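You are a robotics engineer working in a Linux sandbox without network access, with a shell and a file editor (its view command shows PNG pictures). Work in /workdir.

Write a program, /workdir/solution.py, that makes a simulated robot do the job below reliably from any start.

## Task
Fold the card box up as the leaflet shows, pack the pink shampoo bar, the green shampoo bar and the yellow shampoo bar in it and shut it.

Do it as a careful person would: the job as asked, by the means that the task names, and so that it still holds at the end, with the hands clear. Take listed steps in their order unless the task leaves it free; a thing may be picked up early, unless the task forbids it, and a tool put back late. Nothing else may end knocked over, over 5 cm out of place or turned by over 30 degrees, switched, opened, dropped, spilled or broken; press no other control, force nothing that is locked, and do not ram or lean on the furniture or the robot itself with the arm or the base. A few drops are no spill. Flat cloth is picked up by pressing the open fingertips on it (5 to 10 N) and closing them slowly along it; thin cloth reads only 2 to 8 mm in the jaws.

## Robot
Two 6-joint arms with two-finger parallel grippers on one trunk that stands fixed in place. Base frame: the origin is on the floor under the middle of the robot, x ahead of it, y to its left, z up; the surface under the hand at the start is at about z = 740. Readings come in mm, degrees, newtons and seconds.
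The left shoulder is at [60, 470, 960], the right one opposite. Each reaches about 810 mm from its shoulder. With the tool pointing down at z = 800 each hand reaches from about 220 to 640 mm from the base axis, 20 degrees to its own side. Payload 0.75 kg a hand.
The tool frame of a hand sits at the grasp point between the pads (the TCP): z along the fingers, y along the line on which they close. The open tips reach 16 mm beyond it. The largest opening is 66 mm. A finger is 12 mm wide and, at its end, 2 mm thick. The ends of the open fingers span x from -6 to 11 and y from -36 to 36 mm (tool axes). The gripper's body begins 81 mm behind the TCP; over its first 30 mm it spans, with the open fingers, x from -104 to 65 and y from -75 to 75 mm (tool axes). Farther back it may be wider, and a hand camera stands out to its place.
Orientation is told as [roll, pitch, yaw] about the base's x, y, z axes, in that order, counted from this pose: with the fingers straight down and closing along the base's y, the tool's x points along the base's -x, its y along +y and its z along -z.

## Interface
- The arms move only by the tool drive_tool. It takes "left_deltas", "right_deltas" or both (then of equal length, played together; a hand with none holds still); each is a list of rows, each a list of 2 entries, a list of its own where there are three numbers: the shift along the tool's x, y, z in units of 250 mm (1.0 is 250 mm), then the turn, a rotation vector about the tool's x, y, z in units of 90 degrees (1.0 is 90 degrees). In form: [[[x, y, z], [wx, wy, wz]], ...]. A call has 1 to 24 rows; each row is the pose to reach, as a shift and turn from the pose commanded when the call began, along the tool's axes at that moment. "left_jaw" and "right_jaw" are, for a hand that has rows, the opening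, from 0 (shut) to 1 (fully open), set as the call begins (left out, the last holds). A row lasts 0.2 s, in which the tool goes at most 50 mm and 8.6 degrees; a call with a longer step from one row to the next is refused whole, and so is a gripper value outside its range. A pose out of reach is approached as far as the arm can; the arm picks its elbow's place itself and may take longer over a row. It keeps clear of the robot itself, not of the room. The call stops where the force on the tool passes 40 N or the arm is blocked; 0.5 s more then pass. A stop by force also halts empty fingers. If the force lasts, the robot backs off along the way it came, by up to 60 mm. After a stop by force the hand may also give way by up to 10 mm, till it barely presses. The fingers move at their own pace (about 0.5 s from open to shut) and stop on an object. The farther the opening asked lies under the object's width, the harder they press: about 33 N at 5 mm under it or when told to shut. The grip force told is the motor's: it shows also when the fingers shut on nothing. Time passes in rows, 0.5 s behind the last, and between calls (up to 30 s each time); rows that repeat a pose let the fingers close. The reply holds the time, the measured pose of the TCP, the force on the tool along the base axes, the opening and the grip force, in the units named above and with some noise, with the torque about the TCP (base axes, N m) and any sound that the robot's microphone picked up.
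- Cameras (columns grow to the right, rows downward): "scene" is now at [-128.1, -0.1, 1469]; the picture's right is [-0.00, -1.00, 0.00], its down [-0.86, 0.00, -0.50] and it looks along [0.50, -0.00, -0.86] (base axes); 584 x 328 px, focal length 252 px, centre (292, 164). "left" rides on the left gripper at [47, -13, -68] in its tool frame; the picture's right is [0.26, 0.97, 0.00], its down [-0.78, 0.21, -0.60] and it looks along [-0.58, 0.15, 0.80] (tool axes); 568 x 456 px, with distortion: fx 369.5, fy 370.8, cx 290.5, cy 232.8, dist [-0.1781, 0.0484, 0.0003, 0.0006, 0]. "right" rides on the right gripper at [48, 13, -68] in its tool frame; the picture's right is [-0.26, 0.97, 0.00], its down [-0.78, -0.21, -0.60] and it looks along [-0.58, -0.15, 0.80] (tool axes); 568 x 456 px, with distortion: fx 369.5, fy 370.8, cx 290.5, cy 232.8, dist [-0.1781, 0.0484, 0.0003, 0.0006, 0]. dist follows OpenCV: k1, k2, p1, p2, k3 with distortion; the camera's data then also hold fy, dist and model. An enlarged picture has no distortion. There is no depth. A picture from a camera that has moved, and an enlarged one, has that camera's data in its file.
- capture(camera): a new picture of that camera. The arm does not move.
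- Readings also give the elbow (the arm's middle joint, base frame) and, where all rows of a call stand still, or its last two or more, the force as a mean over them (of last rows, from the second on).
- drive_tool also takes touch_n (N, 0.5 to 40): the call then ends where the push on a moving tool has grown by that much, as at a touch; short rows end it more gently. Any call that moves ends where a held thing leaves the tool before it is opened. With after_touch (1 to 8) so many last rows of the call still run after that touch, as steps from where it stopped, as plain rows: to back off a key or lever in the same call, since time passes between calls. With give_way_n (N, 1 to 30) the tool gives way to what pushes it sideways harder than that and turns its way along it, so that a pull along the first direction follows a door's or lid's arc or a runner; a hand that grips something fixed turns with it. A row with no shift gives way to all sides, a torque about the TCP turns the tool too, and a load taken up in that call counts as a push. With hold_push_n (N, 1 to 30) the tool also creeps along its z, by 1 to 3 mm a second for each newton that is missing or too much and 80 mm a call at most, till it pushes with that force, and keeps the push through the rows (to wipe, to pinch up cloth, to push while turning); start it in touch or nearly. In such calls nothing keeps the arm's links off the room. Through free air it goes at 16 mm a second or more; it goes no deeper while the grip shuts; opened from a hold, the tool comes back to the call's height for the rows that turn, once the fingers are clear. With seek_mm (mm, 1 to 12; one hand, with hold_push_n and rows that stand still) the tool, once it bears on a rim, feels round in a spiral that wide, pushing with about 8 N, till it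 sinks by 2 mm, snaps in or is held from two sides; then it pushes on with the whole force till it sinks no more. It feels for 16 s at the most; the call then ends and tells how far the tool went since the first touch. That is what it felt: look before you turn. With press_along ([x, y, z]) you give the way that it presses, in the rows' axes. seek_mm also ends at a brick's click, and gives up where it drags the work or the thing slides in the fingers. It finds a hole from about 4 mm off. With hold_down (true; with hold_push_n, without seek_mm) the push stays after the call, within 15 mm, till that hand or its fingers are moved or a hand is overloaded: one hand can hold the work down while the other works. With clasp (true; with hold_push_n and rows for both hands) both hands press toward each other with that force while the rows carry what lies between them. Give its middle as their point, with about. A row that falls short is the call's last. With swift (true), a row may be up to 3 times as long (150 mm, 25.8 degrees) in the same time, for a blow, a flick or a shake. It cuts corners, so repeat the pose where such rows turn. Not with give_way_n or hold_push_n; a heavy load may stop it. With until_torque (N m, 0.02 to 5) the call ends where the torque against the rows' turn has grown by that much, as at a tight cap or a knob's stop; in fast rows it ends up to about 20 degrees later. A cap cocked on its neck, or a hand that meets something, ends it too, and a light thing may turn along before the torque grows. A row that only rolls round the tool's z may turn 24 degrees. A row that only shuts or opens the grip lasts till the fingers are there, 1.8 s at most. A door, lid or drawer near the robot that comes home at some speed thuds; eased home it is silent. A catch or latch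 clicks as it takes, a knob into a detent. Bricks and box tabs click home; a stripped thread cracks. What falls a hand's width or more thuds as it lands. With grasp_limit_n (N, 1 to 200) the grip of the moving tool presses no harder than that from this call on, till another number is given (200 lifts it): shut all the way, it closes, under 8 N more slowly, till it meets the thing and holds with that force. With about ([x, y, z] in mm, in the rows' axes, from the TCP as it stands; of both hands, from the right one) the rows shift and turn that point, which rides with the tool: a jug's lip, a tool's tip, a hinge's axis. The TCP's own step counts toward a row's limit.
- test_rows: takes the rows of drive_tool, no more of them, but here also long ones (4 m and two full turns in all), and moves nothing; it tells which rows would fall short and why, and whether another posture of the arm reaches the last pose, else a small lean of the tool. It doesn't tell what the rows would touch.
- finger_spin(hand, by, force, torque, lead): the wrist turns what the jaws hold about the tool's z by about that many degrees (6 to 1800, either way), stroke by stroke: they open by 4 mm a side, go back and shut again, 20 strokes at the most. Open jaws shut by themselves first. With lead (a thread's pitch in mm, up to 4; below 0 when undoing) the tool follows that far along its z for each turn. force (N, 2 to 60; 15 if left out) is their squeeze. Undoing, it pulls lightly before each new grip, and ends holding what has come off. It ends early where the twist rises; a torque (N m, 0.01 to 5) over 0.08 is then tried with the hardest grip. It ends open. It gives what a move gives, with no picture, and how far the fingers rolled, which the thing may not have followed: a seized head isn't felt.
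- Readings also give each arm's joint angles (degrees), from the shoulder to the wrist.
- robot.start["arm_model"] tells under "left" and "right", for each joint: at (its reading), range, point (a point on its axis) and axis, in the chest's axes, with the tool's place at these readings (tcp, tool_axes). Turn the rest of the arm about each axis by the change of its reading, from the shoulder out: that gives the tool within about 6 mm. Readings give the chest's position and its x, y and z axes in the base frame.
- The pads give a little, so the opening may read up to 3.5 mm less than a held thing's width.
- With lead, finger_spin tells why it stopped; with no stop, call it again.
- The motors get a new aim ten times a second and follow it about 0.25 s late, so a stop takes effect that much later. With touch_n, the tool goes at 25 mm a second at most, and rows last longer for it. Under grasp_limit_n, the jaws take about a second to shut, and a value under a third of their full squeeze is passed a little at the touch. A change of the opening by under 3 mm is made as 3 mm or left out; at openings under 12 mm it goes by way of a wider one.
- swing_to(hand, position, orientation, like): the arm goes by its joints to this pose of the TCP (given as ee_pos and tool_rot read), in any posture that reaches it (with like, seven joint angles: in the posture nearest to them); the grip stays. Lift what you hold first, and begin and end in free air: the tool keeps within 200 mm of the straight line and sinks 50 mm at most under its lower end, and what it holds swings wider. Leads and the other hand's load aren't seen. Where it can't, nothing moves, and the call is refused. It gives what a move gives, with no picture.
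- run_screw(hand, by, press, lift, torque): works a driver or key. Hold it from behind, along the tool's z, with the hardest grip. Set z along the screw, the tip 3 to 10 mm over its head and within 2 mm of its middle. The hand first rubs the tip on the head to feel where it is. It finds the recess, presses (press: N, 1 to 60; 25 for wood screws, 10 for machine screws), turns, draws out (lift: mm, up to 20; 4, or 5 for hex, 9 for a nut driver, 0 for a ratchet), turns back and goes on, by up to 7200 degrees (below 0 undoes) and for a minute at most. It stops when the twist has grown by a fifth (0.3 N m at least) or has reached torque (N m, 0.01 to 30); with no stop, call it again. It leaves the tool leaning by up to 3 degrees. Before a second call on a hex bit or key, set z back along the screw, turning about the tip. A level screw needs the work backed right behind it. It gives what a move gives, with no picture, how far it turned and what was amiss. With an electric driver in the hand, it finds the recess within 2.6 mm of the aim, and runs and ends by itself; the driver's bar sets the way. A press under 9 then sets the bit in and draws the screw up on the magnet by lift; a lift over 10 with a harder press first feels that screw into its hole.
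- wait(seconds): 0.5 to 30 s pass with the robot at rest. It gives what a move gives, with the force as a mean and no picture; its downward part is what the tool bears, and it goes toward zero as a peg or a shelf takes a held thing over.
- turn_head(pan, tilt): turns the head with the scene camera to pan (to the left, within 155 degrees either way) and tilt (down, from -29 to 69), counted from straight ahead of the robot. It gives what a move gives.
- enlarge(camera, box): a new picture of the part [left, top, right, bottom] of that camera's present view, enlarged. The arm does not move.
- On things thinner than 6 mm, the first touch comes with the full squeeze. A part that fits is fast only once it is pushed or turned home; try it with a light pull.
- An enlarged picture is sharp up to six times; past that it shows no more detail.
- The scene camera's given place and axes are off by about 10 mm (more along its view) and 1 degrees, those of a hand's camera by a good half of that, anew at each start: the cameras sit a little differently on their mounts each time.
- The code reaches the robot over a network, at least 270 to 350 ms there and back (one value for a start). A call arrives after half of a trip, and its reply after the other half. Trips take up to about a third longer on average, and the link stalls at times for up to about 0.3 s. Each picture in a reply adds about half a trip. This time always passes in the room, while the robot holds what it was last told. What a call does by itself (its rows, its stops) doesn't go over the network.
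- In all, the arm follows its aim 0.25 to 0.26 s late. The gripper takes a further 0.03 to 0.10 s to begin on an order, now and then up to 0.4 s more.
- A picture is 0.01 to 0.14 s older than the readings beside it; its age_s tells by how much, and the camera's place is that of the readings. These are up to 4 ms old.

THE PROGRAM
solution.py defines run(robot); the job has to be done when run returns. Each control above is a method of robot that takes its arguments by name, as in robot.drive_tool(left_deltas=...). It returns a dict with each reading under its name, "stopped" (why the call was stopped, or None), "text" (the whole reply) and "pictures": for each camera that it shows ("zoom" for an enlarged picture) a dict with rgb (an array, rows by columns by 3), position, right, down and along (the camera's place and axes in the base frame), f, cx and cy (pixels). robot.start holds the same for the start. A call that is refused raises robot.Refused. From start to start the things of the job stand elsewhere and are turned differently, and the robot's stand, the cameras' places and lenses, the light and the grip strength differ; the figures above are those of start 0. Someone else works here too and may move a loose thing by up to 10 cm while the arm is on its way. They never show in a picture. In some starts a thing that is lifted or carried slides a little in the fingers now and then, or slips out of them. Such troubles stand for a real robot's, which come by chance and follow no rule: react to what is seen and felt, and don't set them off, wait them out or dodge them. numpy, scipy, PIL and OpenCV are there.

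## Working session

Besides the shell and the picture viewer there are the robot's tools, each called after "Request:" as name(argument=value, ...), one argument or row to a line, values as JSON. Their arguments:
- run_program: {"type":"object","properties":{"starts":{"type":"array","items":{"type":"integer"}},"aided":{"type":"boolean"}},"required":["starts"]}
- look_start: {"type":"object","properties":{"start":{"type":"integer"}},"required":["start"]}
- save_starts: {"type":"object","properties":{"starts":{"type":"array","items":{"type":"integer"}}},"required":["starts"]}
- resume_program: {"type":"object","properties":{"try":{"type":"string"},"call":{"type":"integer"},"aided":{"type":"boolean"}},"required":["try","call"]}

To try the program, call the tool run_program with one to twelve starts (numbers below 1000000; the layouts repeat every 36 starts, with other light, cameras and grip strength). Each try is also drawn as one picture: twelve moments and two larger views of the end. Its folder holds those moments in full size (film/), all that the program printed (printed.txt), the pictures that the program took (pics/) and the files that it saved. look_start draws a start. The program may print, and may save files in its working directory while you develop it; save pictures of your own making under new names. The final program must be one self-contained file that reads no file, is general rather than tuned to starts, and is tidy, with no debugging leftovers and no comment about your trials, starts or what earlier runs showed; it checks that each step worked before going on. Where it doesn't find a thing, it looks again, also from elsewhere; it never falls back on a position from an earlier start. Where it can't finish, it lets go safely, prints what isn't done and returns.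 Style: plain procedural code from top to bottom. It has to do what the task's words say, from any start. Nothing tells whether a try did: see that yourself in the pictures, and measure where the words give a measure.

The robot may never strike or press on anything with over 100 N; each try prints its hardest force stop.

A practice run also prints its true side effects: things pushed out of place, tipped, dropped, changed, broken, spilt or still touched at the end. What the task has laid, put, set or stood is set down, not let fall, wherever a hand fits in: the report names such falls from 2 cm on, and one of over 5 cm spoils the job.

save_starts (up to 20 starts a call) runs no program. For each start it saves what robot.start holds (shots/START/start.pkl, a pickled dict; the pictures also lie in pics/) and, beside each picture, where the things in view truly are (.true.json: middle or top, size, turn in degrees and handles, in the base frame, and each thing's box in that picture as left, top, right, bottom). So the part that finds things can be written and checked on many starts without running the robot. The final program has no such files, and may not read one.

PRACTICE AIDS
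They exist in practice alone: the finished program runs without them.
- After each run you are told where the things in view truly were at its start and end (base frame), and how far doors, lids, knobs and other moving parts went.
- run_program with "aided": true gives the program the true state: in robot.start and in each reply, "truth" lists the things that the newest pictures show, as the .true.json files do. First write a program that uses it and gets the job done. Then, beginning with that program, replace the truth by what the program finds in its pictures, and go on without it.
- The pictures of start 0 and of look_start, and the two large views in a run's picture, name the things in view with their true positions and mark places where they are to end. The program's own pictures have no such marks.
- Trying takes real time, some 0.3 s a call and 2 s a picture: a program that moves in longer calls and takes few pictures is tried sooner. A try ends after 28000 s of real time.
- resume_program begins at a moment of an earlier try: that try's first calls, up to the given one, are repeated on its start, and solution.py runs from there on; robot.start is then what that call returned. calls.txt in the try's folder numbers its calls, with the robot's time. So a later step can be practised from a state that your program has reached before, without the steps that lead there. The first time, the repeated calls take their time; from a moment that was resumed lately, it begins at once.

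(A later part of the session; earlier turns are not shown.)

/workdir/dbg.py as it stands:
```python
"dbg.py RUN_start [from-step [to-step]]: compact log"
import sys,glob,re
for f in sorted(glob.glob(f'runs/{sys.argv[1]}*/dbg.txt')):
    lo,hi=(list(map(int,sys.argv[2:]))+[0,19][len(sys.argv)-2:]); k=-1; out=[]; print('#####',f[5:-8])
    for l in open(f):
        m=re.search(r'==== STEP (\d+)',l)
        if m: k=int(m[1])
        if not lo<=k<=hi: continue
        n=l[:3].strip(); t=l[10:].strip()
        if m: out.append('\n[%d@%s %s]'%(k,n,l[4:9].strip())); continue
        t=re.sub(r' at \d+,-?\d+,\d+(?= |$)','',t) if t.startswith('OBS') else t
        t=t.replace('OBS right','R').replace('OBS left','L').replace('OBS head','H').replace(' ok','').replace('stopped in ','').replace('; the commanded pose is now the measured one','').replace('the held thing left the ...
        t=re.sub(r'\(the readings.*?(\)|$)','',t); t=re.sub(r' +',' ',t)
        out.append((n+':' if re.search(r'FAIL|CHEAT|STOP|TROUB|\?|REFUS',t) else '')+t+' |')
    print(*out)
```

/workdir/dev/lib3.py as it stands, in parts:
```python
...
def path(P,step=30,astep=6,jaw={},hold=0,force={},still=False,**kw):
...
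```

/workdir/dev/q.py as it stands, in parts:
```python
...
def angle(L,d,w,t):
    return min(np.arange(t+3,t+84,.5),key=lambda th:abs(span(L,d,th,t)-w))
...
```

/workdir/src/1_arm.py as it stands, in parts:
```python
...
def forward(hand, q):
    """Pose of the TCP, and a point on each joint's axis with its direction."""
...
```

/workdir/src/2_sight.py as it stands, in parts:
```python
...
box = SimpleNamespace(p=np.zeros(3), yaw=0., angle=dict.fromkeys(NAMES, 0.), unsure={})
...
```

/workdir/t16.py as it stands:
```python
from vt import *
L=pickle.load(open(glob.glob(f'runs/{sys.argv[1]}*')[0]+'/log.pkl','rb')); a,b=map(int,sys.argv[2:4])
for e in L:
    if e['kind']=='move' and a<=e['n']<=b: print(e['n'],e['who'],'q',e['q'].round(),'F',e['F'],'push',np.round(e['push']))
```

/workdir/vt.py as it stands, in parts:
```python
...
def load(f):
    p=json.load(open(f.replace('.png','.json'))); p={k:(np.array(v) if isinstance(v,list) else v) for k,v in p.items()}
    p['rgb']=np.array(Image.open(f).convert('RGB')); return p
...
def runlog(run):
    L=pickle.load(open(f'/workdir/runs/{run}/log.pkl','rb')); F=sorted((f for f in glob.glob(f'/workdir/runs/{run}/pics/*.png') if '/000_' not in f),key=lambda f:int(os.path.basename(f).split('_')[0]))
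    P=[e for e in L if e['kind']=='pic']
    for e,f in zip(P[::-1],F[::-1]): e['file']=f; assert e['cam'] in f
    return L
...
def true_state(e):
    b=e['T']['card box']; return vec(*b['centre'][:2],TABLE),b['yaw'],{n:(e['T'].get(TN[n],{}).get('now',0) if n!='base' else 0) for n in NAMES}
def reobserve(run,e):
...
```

```bash
cd /workdir && cat src/1_arm.py
```

```text
"""Fold the card box as its leaflet shows, pack the three shampoo bars in it and shut it.

Lengths are in mm, angles in degrees and forces in newtons.  A pose is (position, rotation matrix).
The box frame lies in the middle of the base on the table: u runs along the front wall, v toward
the lid and z up.
"""
import itertools
import warnings
from types import SimpleNamespace

import cv2
import numpy as np
from scipy.optimize import least_squares
from scipy.spatial.transform import Rotation


class Trouble(Exception):
    """A step did not go as planned."""


# ---------------------------------------------------------------- vectors and rotations

UP = np.array([0., 0., 1.])
DOWN = np.diag([-1., 1., -1.])
HALF_TURN = np.diag([-1., -1., 1.])
TABLE = 740.


def vec(*values):
    return np.array(values, float)


def unit(v):
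    return np.asarray(v, float) / np.linalg.norm(v)


def sin(a):
    return np.sin(np.radians(a))


def cos(a):
    return np.cos(np.radians(a))


def heading(d):
    return np.degrees(np.arctan2(d[1], d[0]))


def wrap(a):
    return (a + 180) % 360 - 180


def rot(w):
    """Matrix of a rotation vector."""
    return cv2.Rodrigues(np.radians(np.asarray(w, float)))[0]


def rotvec(R):
    return np.degrees(Rotation.from_matrix(R).as_rotvec())


def axes(z, y):
    """Tool axes with the fingers along z, closing as nearly along y as can be."""
    z = unit(z)
    y = unit(y - z * (y @ z))
    return np.column_stack([np.cross(y, z), y, z])


def between(a, b, step, turn):
    """Evenly spaced poses that lead from a to b."""
    w = rotvec(b[1] @ a[1].T)
    n = int(np.ceil(max(np.linalg.norm(b[0] - a[0]) / step, np.linalg.norm(w) / turn, 1e-6)))
    return [(a[0] + (b[0] - a[0]) * k / n, rot(w * k / n) @ a[1]) for k in range(1, n + 1)]


# ---------------------------------------------------------------- arm model

HANDS = ('left', 'right')
SIGN = {'left': 1, 'right': -1}
SHOULDER = {hand: vec(60, 470 * SIGN[hand], 960) for hand in HANDS}
JOINT_LOW = vec(-175, -104, 2, -175, -105, -175)
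JOINT_HIGH = vec(175, 70, 178, 175, 126, 175)
FRICTION = vec(.22, .75, .55, .25, .22, .3)
STIFFNESS = vec(80, 200, 240, 55, 110, 20)
LAST_LINK = np.array([[0, 0, 1.], [0, 1, 0], [-1, 0, 0]])
TIP = 16.
OPEN = 66.


def forward(hand, q):
    """Pose of the TCP, and a point on each joint's axis with its direction."""
    s = SIGN[hand]
    joint_axes = np.array([[0, 0, -s], [0, 1, 0], [0, 1, 0], [-s, 0, 0], [0, 1, 0], [-s, 0, 0]])
    links = [SHOULDER[hand], (0, 0, 0), (59.55, 0, 300), (0, 0, 0), (300, 0, 0), (0, 0, 0)]
    p, R, points, directions = np.zeros(3), np.eye(3), [], []
    for link, axis, angle in zip(links, joint_axes, q - vec(0, 0, 90, 0, 0, 0)):
        p = p + R @ link
        points.append(p)
        directions.append(R @ axis)
        R = R @ rot(axis * angle)
    return p + R[:, 0] * 199.7, R @ LAST_LINK, np.array(points), np.array(directions)


def inverse(hand, p, R):
    """Joint angles with the wrist bent down, or None where the arm is too short."""
    s = SIGN[hand]
    wrist = p - R[:, 2] * 199.7 - SHOULDER[hand]
    upper, d = np.hypot(59.55, 300), np.linalg.norm(wrist)
    if not 60 < d < upper + 299.5:
        return None
    swing, rise = heading(wrist), np.degrees(np.arcsin(wrist[2] / d))
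    high = rise + np.degrees(np.arccos((upper ** 2 + d * d - 9e4) / (2 * upper * d)))
    low = rise - np.degrees(np.arccos((9e4 + d * d - upper ** 2) / (600 * d)))
    rest = (rot(UP * swing) @ rot((0, -low, 0))).T @ R @ LAST_LINK.T
    a, b, c = Rotation.from_matrix(rest).as_euler('XYX', degrees=True)
    return vec(-s * swing, 78.773 - high, 11.227 + high - low, -s * a, b, -s * c)


def nearest_joints(hand, p, R, q):
    """Joint angles for a pose, found from a posture close to it."""
    for _ in range(25):
        at, facing, points, directions = forward(hand, q)
        error = np.r_[p - at, 200 * np.radians(rotvec(R @ facing.T))]
        if np.abs(error).max() < .02:
            break
        J = np.vstack([np.cross(directions, at - points).T, 200 * directions.T])
        q = q + np.degrees(np.linalg.solve(J.T @ J + 25 * np.eye(6), J.T @ error))
    return q


def leeway(hand, p, R):
    """Degrees left to the nearest joint limit; below zero where the pose is out of reach."""
    q = inverse(hand, p, R)
    if q is None:
        return -99.
    return min((q - arms[hand].offset - JOINT_LOW).min(), (JOINT_HIGH + arms[hand].offset - q).min())


def comfortable(hand, p, R):
    """Whether a pose is well within reach, with a bent wrist and the gripper clear of the robot's plate."""
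    q = inverse(hand, p, R)
    body = p + np.array([(0, 75, -96), (0, -75, -96), (65, 0, -81), (-65, 0, -81)]) @ R.T
    return (q is not None and np.all((q > JOINT_LOW + 3)[:5] & (q < JOINT_HIGH - 3)[:5]) and q[4] > 13
            and np.all((body[:, 0] > 188) | (body[:, 2] > 880)))


def lead(hand, q, way, push):
    """How far the soft joints' command must lead them: for weight, friction and a push of the tips."""
    p, R, points, directions = forward(hand, q)

    def torque(at, force):
        return np.cross(directions, (at - points) / 1000) @ force

    elbow, wrist, gripper = (torque(at, -9.81 * UP) for at in (points[2], points[4], p - R @ (15, 0, 110)))
    sag = (vec(0, .144, 0, 0, 0, 0) * elbow + vec(0, .072, .09, 0, 0, 0) * wrist
           + vec(0, .104, .13, .585, .052, 0) * gripper)
    return FRICTION * way - sag + np.degrees(torque(p + TIP * R[:, 2], push) / STIFFNESS)


# ---------------------------------------------------------------- readings and motion

rig = SimpleNamespace(robot=None, reading={}, clicks=0, last=None, scene=None, scene_pose=None)
arms = {hand: SimpleNamespace(offset=np.zeros(6), mount=np.zeros(6), sent=None, aim=None, q=None,
                              way=np.zeros(6), stopped=False) for hand in HANDS}
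NO_PUSH = np.zeros(3)


def call(control, **arguments):
    """Use one of the robot's controls and keep what it reads."""
    try:
        reply = getattr(rig.robot, control)(**arguments)
    except rig.robot.Refused as refusal:
        raise Trouble(f'{control} was refused: {refusal}') from None
    rig.reading.update(reply)
    rig.clicks += sum(line.count('click') for line in reply['text'].splitlines() if 'heard' in line)
    return reply


def read_pose(hand):
    turned = Rotation.from_euler('xyz', rig.reading[hand + '_tool_rot'], degrees=True)
    return vec(*rig.reading[hand + '_ee_pos']), turned.as_matrix() @ DOWN


def read_joints(hand):
    return nearest_joints(hand, *read_pose(hand), np.delete(rig.reading[hand + '_joint angles'], 2))


def pose(hand):
    """Where the TCP truly is, after calibration."""
    return forward(hand, read_joints(hand) + arms[hand].offset)[:2]


def width(hand):
    return rig.reading[hand + '_width']


def fingertip(hand, side=0):
    p, R = pose(hand)
    return p + R @ (0, side * width(hand) / 2, TIP)


def tips_at(point, R, side=0, opening=0):
    """The pose that puts one fingertip (side 1 or -1), or the middle between both, on a point."""
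    return point - R @ (0, side * opening / 2, TIP), R


def restart(hand, sent):
    """Go on from where the hand is now."""
    arm = arms[hand]
    arm.sent, arm.aim, arm.q, arm.way = sent, pose(hand), read_joints(hand) + arm.offset, np.zeros(6)


def settle(hand):
    """Send a known pose, since rows count from the last one sent.  Only for a hand in free air."""
    p, R = read_pose(hand)
    p = p + 15 * UP
    angles = Rotation.from_matrix(R @ DOWN).as_euler('xyz', degrees=True)
    call('swing_to', hand=hand, position=p.tolist(), orientation=angles.tolist())
    arms[hand].stopped = False
    restart(hand, (p, R))


def plan_rows(hand, path, push, step, turn, still):
    """The commands that lead the true TCP along a path, each with the state that it leaves."""
    arm = arms[hand]
    sent, aim, q, way, rows = arm.sent, arm.aim, arm.q, arm.way, []
    for point in path:
        for aim in between(aim, point, step, turn):
            if leeway(hand, *aim) <= 0:
                raise Trouble(f'the {hand} hand does not reach {aim[0].round()}')
            goal = inverse(hand, *aim)
            if goal[4] < 12 or abs(goal[3] - q[3]) > 60:
                goal = nearest_joints(hand, *aim, q)
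            way = way / 2 if still else np.clip(way + (goal - q) * 4, -1, 1)
            q = goal
            ahead = lead(hand, q, way, point[2] if len(point) > 2 else push)
            for sent in between(sent, forward(hand, q - arm.offset + ahead), 48, 8.4):
                rows.append((sent, aim, q, way))
    return rows


def drive(hand, path, jaw=None, push=NO_PUSH, hold=0, step=30, turn=6, still=False, **options):
    """Move through poses; a third entry of a pose, or push, is the force that the tips exert."""
    arm, rig.last = arms[hand], hand
    rows = plan_rows(hand, path, push, step, turn, still)
    rows += rows[-1:] * hold
    if jaw is not None:
        options[hand + '_jaw'] = float(np.clip(jaw / OPEN, 0, 1))
    while rows:
        p, R = arm.sent
        options[hand + '_deltas'] = [[((sent[0] - p) @ R / 250).tolist(), (rotvec(R.T @ sent[1]) / 90).tolist()]
                                     for sent, *_ in rows[:24]]
        reply = call('drive_tool', **options)
        stopped = reply['stopped'] or next((key for key in reply if 'out of reach' in key), None)
        arm.stopped |= bool(stopped)
        if not stopped:
            arm.sent, arm.aim, arm.q, arm.way = rows[:24][-1]
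            rows = rows[24:]
        elif 'left the tool' in stopped:
            # Sprung card that eases in the jaws ends a call as a lost load would; the path goes on.
            done = max(1, int(stopped.split('row ')[1].split()[0]) - 1)
            last, (p, R) = rows[done - 1], read_pose(hand)
            arm.sent = (p + 2 * UP, R)
            rows = [(sent, *last[1:]) for sent in between(arm.sent, last[0], 48, 8.4)] + rows[done:]
        else:
            restart(hand, read_pose(hand))
            raise Trouble(f'the {hand} hand was stopped: {stopped}')


def go(hand, goal, **options):
    drive(hand, [goal], **options)


def grip(hand, opening, rows=3, **options):
    go(hand, arms[hand].aim, jaw=opening, hold=rows - 1, **options)


def within_reach(hand, p, R):
    """A pose, drawn toward the shoulder as far as need be."""
    inward = unit((SHOULDER[hand] - p) * (1, 1, 0))
    return next((p + inward * d for d in range(0, 100, 4) if leeway(hand, p + inward * d, R) > .5), p), R


def rise(hand, by):
    go(hand, within_reach(hand, pose(hand)[0] + by * UP, arms[hand].aim[1]))


def press(hand, goal, force):
    """Land on something and build the push up gently."""
    p, R = goal
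    ramp = [(p, R, -UP * f) for f in np.linspace(0, force, 6)[1:]]
    drive(hand, [(p + 1.5 * UP, R)] + ramp, hold=1, still=True)


def travel(hand, goal, **options):
    """A long move by the joints that never sinks under its lower end."""
    if leeway(hand, *goal) <= 0:
        raise Trouble(f'the {hand} hand does not reach {goal[0].round()}')
    start, end = arms[hand].q, inverse(hand, *goal)
    poses = [forward(hand, q)[:2] for q in np.linspace(start, end, int(np.abs(end - start).max() / 3) + 2)]
    floor = min(poses[0][0][2], goal[0][2])
    poses = [(vec(p[0], p[1], max(p[2], floor)), R) for p, R in poses]
    path = poses[:1]
    for here, ahead in zip(poses[1:], poses[2:]):
        if len(between(path[-1], ahead, 38, 7.2)) > 1:
            path.append(here)
    drive(hand, path[1:] + poses[-1:], step=40, turn=7.5, **options)


def park(hand):
    """Wait high in front of the shoulder, clear of the other hand and of the head's view."""
    place = SHOULDER[hand] + (250, 0, 70)
    if arms[hand].aim[0][2] < TABLE + 150:
        travel(hand, forward(hand, arms[hand].q - vec(0, 14, 0, 0, 0, 0))[:2])
    if np.linalg.norm(arms[hand].aim[0] - place) > 30:
        travel(hand, (place, DOWN), jaw=OPEN, grasp_limit_n=200)
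    if arms[hand].stopped:
        settle(hand)
```

```bash
cd /workdir && export OMP_NUM_THREADS=1 OPENBLAS_NUM_THREADS=1; cat > t25.py <<'E'
"t25.py RUN..: the head's look after the back wall step, with joint hypotheses"
from vt import *
for r in sys.argv[1:]:
  for d in sorted(glob.glob(f'runs/{r}*')):
    run=os.path.basename(d)
    if not os.path.exists(d+'/log.pkl'): continue
    L=runlog(run); out=[]
    for e in L:
        if e['kind']=='pic' and e['cam']=='zoom' and 'observe' in e:
            st=e['state']['box']
            if any('back' in k for k in st['unsure']) and any('flap' in k for k in st['unsure']):
                s=''
                for mode in (0,1):
                    st['unsure']={k:v for k,v in st['unsure'].items() if 'back' not in k and 'flap' not in k}
                    o=[dict(back=a,lid=b,flap=c) for a in range(0,60,3) for b in (0,25) for c in ((48,62) if mode else (60,))]
                    st['unsure'][('back','lid','flap')]=SimpleNamespace(options=o,scores=0,doubt=np.inf)
                    t=time.time(); q,ok,fits=reobserve(run,e)
                    s+=' | %s %.0f %.0f %.0f%s'%(ok,box.angle['back'],box.angle['lid'],box.angle['flap'],'?'*(('back','lid','flap') in box.unsure))
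                tr=true_state(e)[2]
                print(run,e['n'],'true %.0f %.0f %.0f'%(tr['back'],tr['lid'],tr['flap']),s)
E
python3 t25.py 087 086 085
```

```text
087_start0 707 true 37 -1 61  | True 37 0 59 | True 37 0 59
087_start0 737 true 38 -1 62  | True 36 1 60 | True 36 1 60
087_start1 614 true 38 -1 63  | True 35 2 62 | True 35 1 62
087_start12 670 true 38 -1 60  | True 37 1 58 | True 37 0 58
087_start12 700 true 39 -1 61  | True 38 0 59 | True 37 1 59
087_start12 730 true 38 -1 61  | True 37 1 59 | True 37 1 59
087_start14 733 true 38 -1 62  | True 36 1 61 | True 36 1 61
087_start15 695 true 38 -1 61  | True 36 1 60 | True 36 1 60
087_start15 725 true 39 -1 61  | True 36 2 60 | True 35 3 60
087_start15 750 true 38 -1 60  | True 36 2 59 | True 36 1 59
087_start15 786 true 37 -1 60  | True 33 3 59 | True 34 2 59
087_start19 703 true 37 -1 62  | True 37 1 60 | True 37 1 60
087_start22 816 true 38 -1 62  | True 37 0 61 | True 37 0 61
087_start23 597 true 37 -1 65  | True 34 2 64 | True 34 2 64
087_start27 638 true 37 -1 63  | True 33 3 63 | True 33 3 63
087_start30 671 true 37 -1 63  | True 34 2 62 | True 34 2 62
087_start30 798 true 46 42 75  | True 41 0 60? | True 41 0 48?
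087_start30 827 true 87 95 84  | True -1 25 60? | True -1 25 48?
087_start7 572 true 38 -1 62  | True 35 2 61 | True 35 2 61
086_start13 624 true 38 -1 55  | True 35 1 55 | True 36 1 56
086_start14 742 true 38 -1 53  | True 38 0 53 | True 38 0 53
086_start14 881 true 52 50 37  | True 16 2 60? | True 16 2 48?
086_start14 911 true 39 43 -3  | True 50 26 60 | True 50 26 48
086_start16 657 true 37 -1 53  | True 35 1 59 | True 34 1 53
086_start16 766 true 47 28 57  | True 52 24 57 | True 51 24 61
086_start17 679 true 38 -1 59  | True 36 1 58 | True 36 1 59
086_start18 711 true 38 -1 53  | True 37 -0 53 | True 37 -0 53
086_start18 825 true 49 32 57  | True 50 30 61 | True 50 30 61
086_start20 664 true 38 -1 56  | True 35 2 55 | True 35 2 56?
086_start20 770 true 46 40 69  | True 9 24 60? | True 9 24 48?
086_start20 800 true 47 40 71  | True 23 0 60? | True 23 0 48?
086_start21 610 true 36 -2 56  | True 7 22 62? | True 34 1 56
086_start24 638 true 38 -1 52  | True 35 2 59 | True 35 1 59
086_start25 611 true 35 -1 55  | False 0 0 68? | False 0 0 68?
086_start25 612 true 35 -1 55  | False 0 0 68? | False 0 0 68?
086_start25 615 true 35 -1 55  | False 0 0 68? | False 0 0 68?
086_start25 616 true 35 -1 55  | False 0 0 68? | False 0 0 68?
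086_start25 619 true 35 -1 55  | False 0 0 68? | False 0 0 68?
086_start25 620 true 35 -1 55  | False 0 0 68? | False 0 0 68?
086_start25 624 true 35 -1 55  | False 0 0 68? | False 0 0 68?
086_start25 625 true 35 -1 55  | False 0 0 68? | False 0 0 68?
086_start26 607 true 38 2 54  | True 36 2 59 | True 36 2 59
086_start26 706 true 47 32 56  | True 46 32 60 | True 46 32 61
086_start27 678 true 38 -1 58  | True 34 2 57 | True 35 2 57
086_start35 660 true 38 -1 55  | True 37 -0 55 | True 37 -1 56
085_start10 642 true 27 15 58  | True 20 23 55 | True 19 25 53
085_start11 765 true 39 -1 55  | True 37 1 54 | True 37 2 51
085_start17 645 true 26 16 53  | True 11 26 60 | True 19 25 49
085_start2 662 true 11 27 65  | True 8 32 63 | True 7 32 63
085_start2 689 true 11 27 65  | True 7 31 64 | True 8 31 64
085_start2 804 true 11 69 65  | False 88 94 85? | False 88 94 85?
085_start2 805 true 11 69 65  | False 88 94 85? | False 88 94 85?
085_start2 809 true 11 69 65  | False 88 94 85? | False 88 94 85?
085_start2 810 true 11 69 65  | False 88 94 85? | False 88 94 85?
085_start28 686 true 9 29 72  | True 8 31 60 | True 8 31 48
085_start28 795 true 20 32 72  | True 20 32 60 | True 20 32 48
085_start28 817 true 16 32 72  | True 17 33 60 | True 17 33 48
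085_start28 834 true 14 33 72  | True 17 28 60? | True 17 28 48?
085_start3 675 true 25 16 58  | True 19 24 56 | True 18 26 50
085_start31 598 true 38 -1 54  | True 36 1 54 | True 35 2 59
085_start4 642 true 38 -1 61  | True 38 0 60 | True 37 0 60
085_start5 605 true 12 29 58  | True 10 31 57 | True 10 31 58
085_start5 632 true 8 28 58  | True 5 32 58 | True 5 32 58
085_start5 651 true 8 28 58  | True 5 32 58 | True 5 32 58
085_start5 688 true 14 30 55  | True 11 32 54 | True 12 32 54
085_start5 799 true 22 73 55  | True 5 24 60? | True 5 24 48?
085_start6 617 true 27 17 52  | True 21 25 60 | True 21 24 49
085_start6 712 true 24 31 56  | True 22 32 56 | True 23 31 56
085_start6 734 true 24 31 56  | True 27 29 64 | True 25 31 48
085_start6 751 true 24 31 55  | True 26 29 56 | True 25 32 48
085_start8 630 true 39 -1 63  | True 37 1 63 | True 23 23 47
085_start9 650 true 39 -1 54  | True 37 1 54 | True 37 2 53
```

```bash
cd /workdir && export OMP_NUM_THREADS=1 OPENBLAS_NUM_THREADS=1; python3 dbg.py 087_start29 5 6 | cut -c1-700; python3 t16.py 087_start29 400 412 | cut -c1-220; python3 mv.py 087_start29 400 440 box s+ s-
```

```text
##### 087_start29

[5@366 880s] H 3 3 -0.9 | > carry 180 [ 310. -110. 740.] | H 2 2 -0.3 | L 2 3 -1.0 | > stand_front_wall | > roll_over 6 | SOUND heard: click, click | H 2 2 -0.4 F 88/nan T 82/nan I 97/nan | 
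[6@408 972s] H 3 2 -0.2 | > carry 180 [ 370. -120. 740.] | 411:TROUBLE the right hand was stopped: right hand out of reach, approached as far as the arm can ['<lambda>:1890', 'fold_wing:1423', 'bring:1074', 'g:1984', 'carry:1057', 'go:271', 'drive:1947', 'drive:267'] | > let_go | 
[6@417 993s] H 2 2 -0.3 | > carry 180 [ 370. -120. 740.] | 419:TROUBLE the right hand was stopped: right hand out of reach, approached as far as the arm can ['<lambda>:1890', 'fold_wing:1423', 'bring:1074', 'g:1984', 'carry:1056', 'travel:307', 'drive:1947', 'drive:267'] | > let_go | 
[6@425 1012s] H 3 2 -0.3 | > carry 180 [ 370. -120. 740.] | 427:TROUBLE the right hand was stopped: right hand out of reach, approached as far as the arm can ['<lambda>:1890', 'fold_wing:1423', 'bring:1074', 'g:1984', 'carry:1056', 'travel:307', 'drive:1947', 'drive:267'] | > let_go | 
[6@434 1033s] H 2 2 -0.3 | > carry 180 [ 370. -120. 740.] | 437:TROUBLE the right hand was stopped: right hand out of reach, approached as far as the arm can ['<lambda>:1890', 'fold_wing:1423', 'bring:1074', 'g:1984', 'carry:1057', 'go:271', 'drive:1947', 'drive:267'] | > let_go | END F 89 T 83 I 96 B 0 L -0 P 0 s+ 90 w+ 0 f+ 90 b+ 91 s- 89 w- 0 f- 90 b- 90 |
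400 roll_over:1384 q [66. 61. 44. -2. 78. 67.] F [6.7, -17.1, -4.1] push [0. 0. 0.]
401 roll_over:1384 q [66. 60. 47. -1. 75. 66.] F [6.5, -16.7, -4.2] push [0. 0. 0.]
402 roll_over:1385 q [64. 44. 64.  5. 62. 62.] F [5.9, -12.5, -2.0] push [0. 0. 0.]
403 roll_front:1412 q [64. 30. 64.  5. 62. 62.] F [3.0, -7.7, -1.7] push [0. 0. 0.]
404 roll_front:1412 q [ -0. -20. 116.   0.  84.  -0.] F [6.0, -1.2, 2.5] push [0. 0. 0.]
405 roll_front:1413 q [ 39.  14. 123.  46.  33.   2.] F [-0.8, -1.0, -5.1] push [0. 0. 0.]
406 look:905 q [ 39.  -0. 123.  46.  33.   2.] F [1.4, 3.2, -2.1] push [0. 0. 0.]
407 look:905 q [ -0. -20. 116.  -0.  84.  -0.] F [1.0, 0.2, -3.1] push [0. 0. 0.]
410 carry:1056 q [ 66.  14. 116.  -1.  49. -24.] F [-0.6, -1.2, 1.8] push [0. 0. 0.]
412 let_go:1874 q [ 65.  17. 118.  -1.  45. -23.] F [0.0, -1.4, -1.5] push [0. 0. 0.]
400 l roll_over:1384   tip   17  -64  15.7 err   2   2 -1.5 w 22.3 f  0 s+ 90 s- 89 box -4 -3 1 t0
401 l roll_over:1384   tip   18  -60  15.3 err   3   2 -1.9 w 50.2 f  0 s+ 90 s- 89 box -4 -3 1 t0
402 l roll_over:1385   tip   16  -60  82.5 err   1   2 -1.8 w 50.2 f  0 s+ 90 s- 89 box -4 -3 1 t0
403 l roll_front:1412  tip   10  -47 224.9 err   2   0 -1.4 w 50.2 f  0 s+ 90 s- 89 box -4 -3 1 t0
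404 l roll_front:1412  tip   -0 -582 275.8 err   1   0  1.8 w 66.0 f  0 s+ 90 s- 89 box -4 -4 1 t0
405 r roll_front:1413  tip  -14   39  92.8 err  -1  -1 -1.3 w  0.0 f 24 s+ 90 s- 89 box -3 -1 -0 t0
406 r look:905         tip  -27   26 197.6 err   1  -2  2.0 w  0.0 f 24 s+ 90 s- 89 box -3 -1 -0 t0
407 r look:905         tip    1  357 275.3 err   2  -1  1.3 w 65.7 f  0 s+ nan s- nan box -3 -1 -0 t0
410 r carry:1056       tip   94   27  86.9 err  -4  -3  0.4 w 35.6 f  0 s+ 90 s- 89 box -3 -2 0 t0
412 r let_go:1874      tip   95   31  60.4 err  -0   0 -0.6 w 49.6 f  0 s+ 90 s- nan box -3 -2 0 t0
413 r let_go:1875      tip   95   30  97.7 err  -1  -1  1.7 w 49.6 f  0 s+ 90 s- nan box -3 -2 0 t0
414 r let_go:1876      tip   97   30 148.1 err   2  -1  2.1 w 65.7 f  0 s+ 90 s- 89 box -3 -2 0 t0
416 r let_go:1878      tip   -1  356 275.6 err   1  -0  1.6 w 65.7 f  0 s+ nan s- nan box -3 -2 0 t0
420 r let_go:1874      tip   93   31  87.9 err  -0  -1 -0.5 w 49.6 f  0 s+ 90 s- nan box -2 -2 0 t0
421 r let_go:1875      tip   93   29 126.3 err  -1  -3  2.9 w 49.6 f  0 s+ 90 s- 89 box -2 -2 0 t0
422 r let_go:1876      tip   93   29 177.6 err  -1  -2  4.2 w 65.7 f  0 s+ 90 s- 89 box -2 -2 0 t0
424 r let_go:1878      tip   -2  355 274.0 err   0  -2  0.0 w 65.7 f  0 s+ nan s- nan box -2 -2 0 t0
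428 r let_go:1874      tip   94   31  87.6 err  -0  -0 -0.3 w 49.6 f  0 s+ 90 s- nan box -3 -2 0 t0
429 r let_go:1875      tip   94   28 125.7 err  -1  -3  2.8 w 49.6 f  0 s+ 90 s- 89 box -3 -2 0 t0
430 r let_go:1876      tip   94   30 175.5 err  -1  -1  2.6 w 65.7 f  0 s+ 90 s- 89 box -3 -2 0 t0
432 r let_go:1878      tip   -1  355 274.5 err   1  -2  0.5 w 65.7 f  0 s+ nan s- nan box -3 -2 0 t0
434 l let_go:1878      tip    1 -582 273.6 err  -1   1 -0.4 w 66.0 f  0 s+ nan s- nan box -3 -2 0 t0
436 r carry:1056       tip   95   31  86.8 err  -3   1  0.4 w 35.6 f  0 s+ 90 s- nan box -2 -2 0 t0
438 r let_go:1874      tip   94   32  58.8 err  -1   1 -0.1 w 49.6 f  0 s+ 90 s- nan box -2 -2 0 t0
439 r let_go:1875      tip   94   31  97.9 err  -1  -0  4.1 w 49.6 f  0 s+ 90 s- nan box -2 -2 0 t0
440 r let_go:1876      tip   96   31 146.8 err   0  -0  3.0 w 65.7 f  0 s+ 90 s- 89 box -2 -2 0 t0
```

```bash
cd /workdir && export OMP_NUM_THREADS=1 OPENBLAS_NUM_THREADS=1; cat > t26.py <<'E'
"poses of the hands nearest to the robot that were reached"
from vt import *
rows=[]
for d in sorted(glob.glob('runs/08[4-9]*')+glob.glob('runs/09*')):
    if not os.path.exists(d+'/log.pkl'): continue
    for e in pickle.load(open(d+'/log.pkl','rb')):
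        if e['kind']=='move':
            p,R=forward(e['hand'],e['read'])[:2]
            body=p+np.array([(0,75,-96),(0,-75,-96),(65,0,-81),(-65,0,-81),(-104,0,-96)])@R.T
            w=p-R[:,2]*200
            k=body[:4,0].argmin()
            if body[k,0]<175 and p[2]<900: rows.append((body[k,0],os.path.basename(d),e['n'],e['hand'][0],e['who'],p.round(),body[k].round(),w.round(),body[4].round()))
rows.sort(key=lambda r:r[0]); seen=set()
for r in rows:
    key=(r[1],r[4].split(':')[0])
    if key not in seen and len(seen)<45: seen.add(key); print(*r[1:])
E
python3 t26.py; grep -h "out of reach" runs/08[4-7]*/dbg.txt | grep TROUBLE | cut -c1-250
```

```text
084_start17 911 l glance:863 [191. -81. 859.] [126. -81. 940.] [ 191.  -76. 1059.] [295. -75. 955.]
084_start17 921 l let_go:1758 [191. -80. 860.] [126. -80. 941.] [ 191.  -75. 1060.] [295. -74. 957.]
085_start2 787 l glance:865 [196.  65. 894.] [130. 120. 954.] [ 195.  188. 1053.] [299. 116. 977.]
087_start29 371 r carry:1061 [ 211. -133.  783.] [ 131. -137.  875.] [ 202. -135.  982.] [203. -30. 880.]
087_start29 413 r let_go:1875 [ 214. -135.  853.] [ 134. -139.  945.] [ 203. -140. 1053.] [206. -34. 951.]
084_start1 674 l glance:863 [203. -87. 864.] [136. -83. 943.] [ 197.  -84. 1064.] [304. -89. 963.]
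084_start33 647 l glance:863 [199. -75. 858.] [137. -75. 942.] [ 206.  -74. 1058.] [306. -73. 951.]
084_start8 597 l glance:863 [205. -78. 856.] [137. -76. 935.] [ 198.  -79. 1056.] [305. -81. 956.]
087_start12 810 l look_from:882 [206.  85. 896.] [139. 139. 953.] [ 201.  210. 1051.] [307. 139. 979.]
084_start7 653 l glance:863 [207. -97. 861.] [ 139. -107.  939.] [ 198.  -97. 1061.] [305. -81. 961.]
084_start33 748 l let_go:1758 [201. -75. 863.] [139. -74. 947.] [ 210.  -72. 1063.] [309. -73. 955.]
084_start15 934 l glance:863 [205. -89. 863.] [140. -83. 944.] [ 205.  -81. 1063.] [309. -90. 959.]
085_start4 620 l glance:865 [203.  61. 894.] [142. 115. 957.] [ 212.  183. 1052.] [311. 111. 971.]
086_start17 362 l look_from:876 [210. -33. 880.] [142.  16. 940.] [ 202.  101. 1027.] [310.  39. 949.]
085_start17 356 l glance:865 [210. -31. 877.] [143.  20. 938.] [ 204.  104. 1025.] [311.  40. 947.]
084_start31 736 l glance:863 [206. -82. 863.] [144. -78. 946.] [ 214.  -75. 1063.] [313. -81. 955.]
087_start19 356 l look_from:882 [211. -58. 881.] [145.  -6. 941.] [ 207.   78. 1027.] [313.  11. 950.]
087_start19 675 r carry:1061 [226. -94. 783.] [145. -96. 874.] [213. -96. 982.] [219.   9. 879.]
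085_start6 718 l glance:865 [211.  55. 896.] [146. 104. 960.] [ 210.  178. 1054.] [314. 115. 971.]
087_start22 903 l look_from:882 [211.  67. 896.] [146. 115. 961.] [ 211.  194. 1051.] [315. 134. 965.]
087_start7 652 l look_from:882 [212.  64. 898.] [147. 118. 959.] [ 211.  190. 1054.] [315. 120. 977.]
085_start5 305 l glance:865 [215. -39. 879.] [147.  14. 937.] [ 207.   97. 1026.] [315.  30. 953.]
086_start18 803 l look_from:876 [214.  51. 898.] [148. 105. 959.] [ 212.  178. 1053.] [317. 108. 977.]
087_start30 799 l look_from:882 [215.  73. 896.] [148. 124. 958.] [ 211.  197. 1053.] [317. 131. 975.]
087_start14 833 l look_from:882 [217.  68. 899.] [150. 122. 957.] [ 212.  196. 1052.] [318. 125. 979.]
086_start24 331 l look_from:876 [214. -29. 873.] [152.  27. 934.] [ 221.   97. 1028.] [321.  22. 950.]
086_start14 720 l look_from:876 [220.  55. 899.] [153. 110. 957.] [ 216.  183. 1052.] [322. 111. 979.]
085_start8 608 l glance:865 [217.  56. 898.] [153. 111. 959.] [ 220.  181. 1054.] [322. 110. 975.]
086_start13 699 l look_from:876 [220.  61. 896.] [154. 114. 957.] [ 217.  187. 1052.] [322. 118. 975.]
086_start25 589 l look_from:876 [214.  66. 893.] [154. 120. 957.] [ 225.  189. 1050.] [323. 118. 967.]
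087_start0 681 r carry:1064 [235. -80. 855.] [154. -84. 946.] [ 223.  -89. 1054.] [229.  20. 955.]
085_start11 743 l glance:865 [221.  56. 898.] [155. 107. 960.] [ 219.  184. 1052.] [324. 119. 972.]
087_start1 344 r carry:1061 [ 234. -124.  784.] [ 155. -130.  877.] [ 225. -127.  984.] [223. -21. 882.]
087_start23 679 l look_from:882 [219.  70. 899.] [155. 122. 962.] [ 223.  198. 1052.] [324. 131. 970.]
087_start22 788 r carry:1061 [229. -98. 785.] [156. -91. 882.] [233. -92. 985.] [236.   9. 878.]
086_start20 740 l look_from:876 [225.  56. 899.] [159. 108. 959.] [ 221.  183. 1053.] [327. 116. 977.]
085_start10 723 l glance:865 [226.  60. 900.] [159. 111. 962.] [ 222.  189. 1053.] [328. 125. 973.]
086_start26 319 l look_from:876 [226. -34. 881.] [160.  21. 938.] [ 223.  103. 1026.] [329.  31. 953.]
084_start28 708 l glance:863 [221. -97. 868.] [161. -93. 952.] [ 232.  -78. 1067.] [330. -83. 957.]
087_start15 392 l look_from:882 [231. -43. 881.] [164.  13. 937.] [ 226.   94. 1027.] [332.  21. 956.]
087_start1 322 l look_from:882 [230. -29. 880.] [164.  28. 937.] [ 228.  105. 1028.] [333.  31. 957.]
085_start31 576 l glance:865 [230.  62. 899.] [165. 114. 960.] [ 228.  191. 1051.] [333. 124. 973.]
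086_start21 329 l look_from:876 [231. -39. 885.] [165.  14. 946.] [ 228.   99. 1030.] [333.  33. 951.]
085_start3 751 l glance:865 [234.  56. 900.] [165. 100. 964.] [ 223.  188. 1050.] [332. 134. 967.]
086_start27 355 l look_from:876 [233. -46. 886.] [166.   2. 950.] [ 227.   91. 1031.] [333.  32. 948.]
395  933s TROUBLE the left hand was stopped: left hand out of reach, approached as far as the arm can ['roll_front:1411', 'g:1984', 'stand_front_wall:1348', 'drive:1947', 'drive:267']
411  981s TROUBLE the right hand was stopped: right hand out of reach, approached as far as the arm can ['<lambda>:1890', 'fold_wing:1423', 'bring:1074', 'g:1984', 'carry:1057', 'go:271', 'drive:1947', 'drive:267']
419 1000s TROUBLE the right hand was stopped: right hand out of reach, approached as far as the arm can ['<lambda>:1890', 'fold_wing:1423', 'bring:1074', 'g:1984', 'carry:1056', 'travel:307', 'drive:1947', 'drive:267']
427 1020s TROUBLE the right hand was stopped: right hand out of reach, approached as far as the arm can ['<lambda>:1890', 'fold_wing:1423', 'bring:1074', 'g:1984', 'carry:1056', 'travel:307', 'drive:1947', 'drive:267']
437 1041s TROUBLE the right hand was stopped: right hand out of reach, approached as far as the arm can ['<lambda>:1890', 'fold_wing:1423', 'bring:1074', 'g:1984', 'carry:1057', 'go:271', 'drive:1947', 'drive:267']
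```

```bash
cd /workdir && sed -n 409,414p runs/087_start29/calls.txt | cut -c1-600; ls runs/087_start29 runs/087_start29/film | head -30
```

```text
409 973.5 s enlarge
410 980.2 s drive_tool
411 981.3 s drive_tool
412 982.7 s drive_tool
413 984.0 s drive_tool
414 985.7 s drive_tool
runs/087_start29:
calls.txt
dbg.txt
film
film.png
log.pkl
pics
printed.txt
solution.py

runs/087_start29/film:
00_0s.png
01_32s.png
02_68s.png
03_108s.png
04_172s.png
05_251s.png
06_319s.png
07_450s.png
08_621s.png
09_774s.png
10_908s.png
11_1053s.png
```

```bash
cd /workdir && export OMP_NUM_THREADS=1 OPENBLAS_NUM_THREADS=1; python3 dbg.py 087_start0 5 6 | cut -c1-900; python3 mv.py 087_start0 405 445 box s+ s- F T I| cut -c1-150; python3 dbg.py 087_start22 6 6 | cut -c1-1200; python3 dbg.py 087_start19 4 5 | cut -c1-1000;  python3 t16.py 087_start19 388 397 | cut -c1-220
```

```text
##### 087_start0

[5@379 893s] H 7 -0 -0.9 | > carry 180 [350. -90. 740.] | H 6 0 -0.8 | L 5 2 -1.0 | > stand_front_wall | > roll_over 6 | 409:STOP row 4 (left hand): left | SOUND heard: click, click | H 5 1 -0.8 F 89/nan T 82/nan I 97/nan | 
[6@423 987s] H 5 1 -0.9 | > carry 180 [ 370. -120. 740.] | 427:TROUBLE the side was missed ['<lambda>:1890', 'fold_wing:1423', 'bring:1074', 'g:1984', 'carry:1060'] | > let_go | 
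[6@433 1010s] H 5 1 -0.8 | > carry 180 [ 370. -120. 740.] | H 6 2 -0.2 | H 6 1 -0.4 w- 9/6 | H 6 1 -0.7 w- 13/10 | 484:H 6 1 -1.1 w- 38/38? | 486:R 5 -0 -0.6 w- 33/38? | R 5 2 -0.7 w- 35/38 | H 5 1 -0.3 w- 92/92 |
405 l roll_over:1370   tip   17  -52  44.2 err   2   2  1.0 w 44.6 f  2 F 91 T 74 I 2 s+ 88 s- 88 box -5 -1 1 t0
406 l roll_over:1370   tip   17  -52  36.9 err   2   1 -1.3 w 40.9 f  1 F 91 T 90 I 4 s+ 89 s- 89 box -5 -1 1 t0
407 l roll_over:1370   tip   17  -53  30.4 err   2   1 -2.9 w 38.0 f  1 F 91 T 98 I 11 s+ 90 s- 90 box -5 -1 1 t0
408 l roll_over:1372   tip   22  -54  13.5 err   7   0 -13.2 w 38.4 f  1 F 90 T 99 I 37 s+ 90 s- 90 box -5 -1 1 t0
410 l roll_over:1374   tip   22  -61   6.0 err   7   2 -7.1 w 26.9 f  6 F 90 T 98 I 58 s+ 90 s- 90 box -6 -2 -0 t1
411 l roll_over:1376   tip   18  -61   3.3 err   3   3 -3.1 w  8.7 f 23 F 90 T 71 I 109 s+ 90 s- 89 box -9 7 -0 t0
412 l roll_over:1379   tip   20  -66   4.9 err   5   2 -3.0 w  9.4 f 26 F 90 T 71 I 109 s+ 90 s- 89 box -6 1 -1 t2
413 l roll_over:1380   tip   12  -64  14.2 err  -3   3  7.6 w  8.5 f 22 F 90 T 80 I 100 s+ 90 s- 89 box -15 3 -0 t4
414 l roll_over:1384   tip   13  -60  27.8 err  -2   6 10.7 w 22.3 f  0 F 89 T 81 I 98 s+ 90 s- 89 box -14 3 -0 t0
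415 l roll_over:1384   tip   14  -56  27.8 err  -1   6 10.6 w 50.4 f  0 F 89 T 81 I 98 s+ 90 s- 89 box -14 3 -0 t0
416 l roll_over:1385   tip   13  -58  96.4 err  -2   4 12.0 w 50.4 f  0 F 89 T 81 I 98 s+ 90 s- 89 box -14 3 -0 t0
417 l roll_front:1412  tip    8  -49 236.6 err   2  -1  9.9 w 50.4 f  0 F 89 T 81 I 98 s+ 90 s- 89 box -14 3 -0 t0
418 l roll_front:1412  tip   46 -562 274.0 err   3  -1  0.0 w 66.0 f  0 F 89 T 81 I 98 s+ 90 s- 89 box -14 3 -0 t0
420 r roll_front:1413  tip  -21   32 116.8 err  -5  -6 20.4 w  0.0 f 23 F 89 T 81 I 98 s+ 90 s- 89 box -14 3 -0 t0
421 r look:905         tip  -32   26 232.0 err  -3  -2 22.5 w  0.0 f 23 F 89 T 81 I 98 s+ 90 s- 89 box -14 3 -0 t0
422 r look:905         tip   47  380 280.7 err   3   1  6.6 w 66.0 f  0 F nan T nan I nan s+ nan s- nan box -14 3 -0 t0
425 r carry:1056       tip -106   25 109.0 err  -8  -4 22.6 w 36.1 f  0 F 89 T 81 I 98 s+ nan s- 89 box -5 -1 1 t0
426 r carry:1057       tip -107   24  52.5 err  -9  -5 23.0 w 36.1 f  0 F 89 T 81 I 98 s+ nan s- 89 box -5 -1 1 t0
427 r carry:1058       tip -106   24  50.8 err  -9  -5 21.3 w  0.0 f 26 F 89 T 81 I 98 s+ nan s- 89 box -5 -1 1 t0
428 r let_go:1874      tip -114   17  76.1 err  -7  -6 25.2 w 14.0 f  0 F 89 T 81 I 98 s+ nan s- 89 box -5 -1 1 t0
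429 r let_go:1875      tip -113   20 107.9 err  -6  -5 22.0 w 14.0 f  0 F 89 T 81 I 98 s+ nan s- 89 box -5 -1 1 t0
430 r let_go:1876      tip -111   23 158.2 err  -4  -2 22.4 w 66.0 f  0 F 89 T 81 I 98 s+ nan s- 89 box -5 -1 1 t0
432 r let_go:1878      tip   48  377 275.7 err   0   0  1.7 w 66.0 f  0 F nan T nan I nan s+ nan s- nan box -5 -1 1 t0
435 r carry:1056       tip  -99   28  86.7 err  -0  -2  0.3 w 36.1 f  0 F 89 T 81 I 98 s+ nan s- 89 box -5 -1 1 t0
436 r carry:1057       tip  -97   29  29.6 err   0  -1  0.1 w 36.1 f  0 F 89 T 81 I 98 s+ nan s- 89 box -5 -1 1 t0
437 r carry:1058       tip  -97   29  28.5 err   0  -1 -1.0 w  1.8 f 33 F 89 T 81 I 98 s+ nan s- 89 box -7 -1 1 t0
438 r carry:1061       tip -104   52  28.7 err   1  -2 -0.8 w  1.8 f 33 F 89 T 81 I 98 s+ nan s- 89 box -13 22 2 t0
439 r carry:1063       tip  -96   29  27.9 err   1  -1 -1.6 w 29.9 f  0 F 89 T 81 I 98 s+ nan s- 89 box -6 -3 0 t0
440 r carry:1064       tip  -96   28  97.5 err  -0  -1 -0.4 w 29.9 f  0 F 89 T 81 I 98 s+ nan s- 89 box -6 -3 0 t0
441 r look:905         tip -107   20 227.7 err  -0  -1  1.0 w 29.9 f  0 F 89 T 81 I 98 s+ nan s- 89 box -6 -3 0 t0
442 r look:905         tip   60  350 275.7 err   0  -0  1.7 w 65.8 f  0 F nan T nan I nan s+ 90 s- nan box -6 -3 0 t0
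444 r stroke:1120      tip -106  197  70.9 err  -1   1 -0.2 w 65.8 f  0 F nan T 81 I nan s+ nan s- 89 box -6 -2 0 t0
445 r feel_level:1100  tip -105  198   9.3 err  -0   2 -0.8 w 65.8 f  0 F nan T nan I nan s+ 90 s- 89 box -6 -2 0 t0
##### 087_start22

[6@396 912s] H -9 -1 0.3 | > carry 180 [ 370. -120. 740.] | H -9 -0 0.4 | H -9 -0 0.2 w- 1/1 | H -9 -1 0.3 w- 0/0 | H -9 -2 -0.0 w- -0/0 | H -9 -2 0.5 w- 0/-0 | H -9 -2 0.4 w- 0/-0 | H -9 -2 0.5 w- -0/-0 | H -9 -2 0.4 w- 0/-0 | H -9 -2 0.5 w- -0/-0 | H -9 -3 -0.2 w- 1/0 | H -9 -3 -0.2 w- 1/0 | 584:TROUBLE the panel stays at 1 degrees ['<lambda>:1890', 'fold_wing:1424', 'fold_up:1185'] | > let_go | 
[6@586 1314s] H -9 -3 -0.2 | > carry 180 [ 370. -120. 740.] | H -9 -0 -0.1 | H -9 -0 -0.2 w- 5/4 | 626:H -10 -0 0.5 w- 28/27? | 628:R -5 3 2.0 w- 28/27? | 630:R -8 3 1.0 w- 23/27? | H -8 0 0.7 w- 60/62 | H -9 0 0.3 w- 95/95 |
##### 087_start19

[4@303 708s] H 5 -1 -0.4 | > carry 180 [ 340. -250. 740.] | H 5 -1 -0.1 | 327:H 5 -1 -0.2 T 3/nan? | 329:R 5 -0 0.1 T 3/8? | 331:R 4 -0 0.2 T 5/8? | 346:H 5 -1 -0.8 T 9/nan? | 348:R 5 -1 -0.6 T 9/12? | 350:R 4 -1 -0.5 T 9/12? | L 5 -1 -1.0 | 368:H 5 -2 -0.6 T 67/nan? | 370:R 4 -1 -0.3 T 66/66? | 372:R 4 -1 -0.4 T 66/66? | 
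[5@373 878s] H 5 -2 -0.7 | > carry 190 [310. -70. 740.] | H 3 -1 -0.5 | L 4 -1 0.0 F 0/8 | > stand_front_wall | 395:TROUBLE the left hand was stopped: left hand out of reach, approached as far as the arm can ['roll_front:1411', 'g:1984', 'stand_front_wall:1348', 'drive:1947', 'drive:267'] | > let_go | 
[5@407 956s] 408:H 4 -2 -0.7 F 5/nan? T 66/nan? I 4/nan? | 410:R 5 -1 -1.2 F 18/nan? T 63/nan? I 2/nan? | R 2 -0 -0.9 F 17/18 T 67/55 I 2/-1 | > carry 190 [310. -70. 740.] | H 4 -1 -0.3 | L 3 -2 -0.3 T 67/55 | > stand_front_wall | > roll_over 6 | SOUND heard: click, click | H 4 -1 -0.3 F 86/nan T 82/nan I 97/nan |
389 stand_front_wall:1337 q [ 58.  19. 115.  21.  25.  51.] F [0.5, -2.4, 4.5] push [0. 0. 0.]
390 stand_front_wall:1338 q [ 59.  29. 111.  26.  19.  47.] F [-3.6, 4.8, 1.5] push [0. 0. 0.]
391 stand_front_wall:1339 q [ 59.  29. 111.  26.  19.  47.] F [-2.1, 6.6, 3.6] push [0. 0. 0.]
392 stand_front_wall:1340 q [65. 43. 72. -2. 71. 75.] F [-5.4, 11.8, -2.8] push [0. 0. 4.]
393 stand_front_wall:1342 q [62. 33. 95.  4. 44. 70.] F [6.5, -12.1, -7.3] push [0. 0. 0.]
394 stand_front_wall:1343 q [62. 33. 95.  4. 44. 70.] F [3.9, -6.9, -3.3] push [0. 0. 0.]
396 let_go:1874 q [ 59.  31. 114.  78.  12.  -6.] F [0.1, -0.4, -5.1] push [0. 0. 0.]
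397 let_go:1875 q [ 58.  24. 118.  69.  13.   2.] F [3.0, -5.2, -6.4] push [0. 0. 0.]
```

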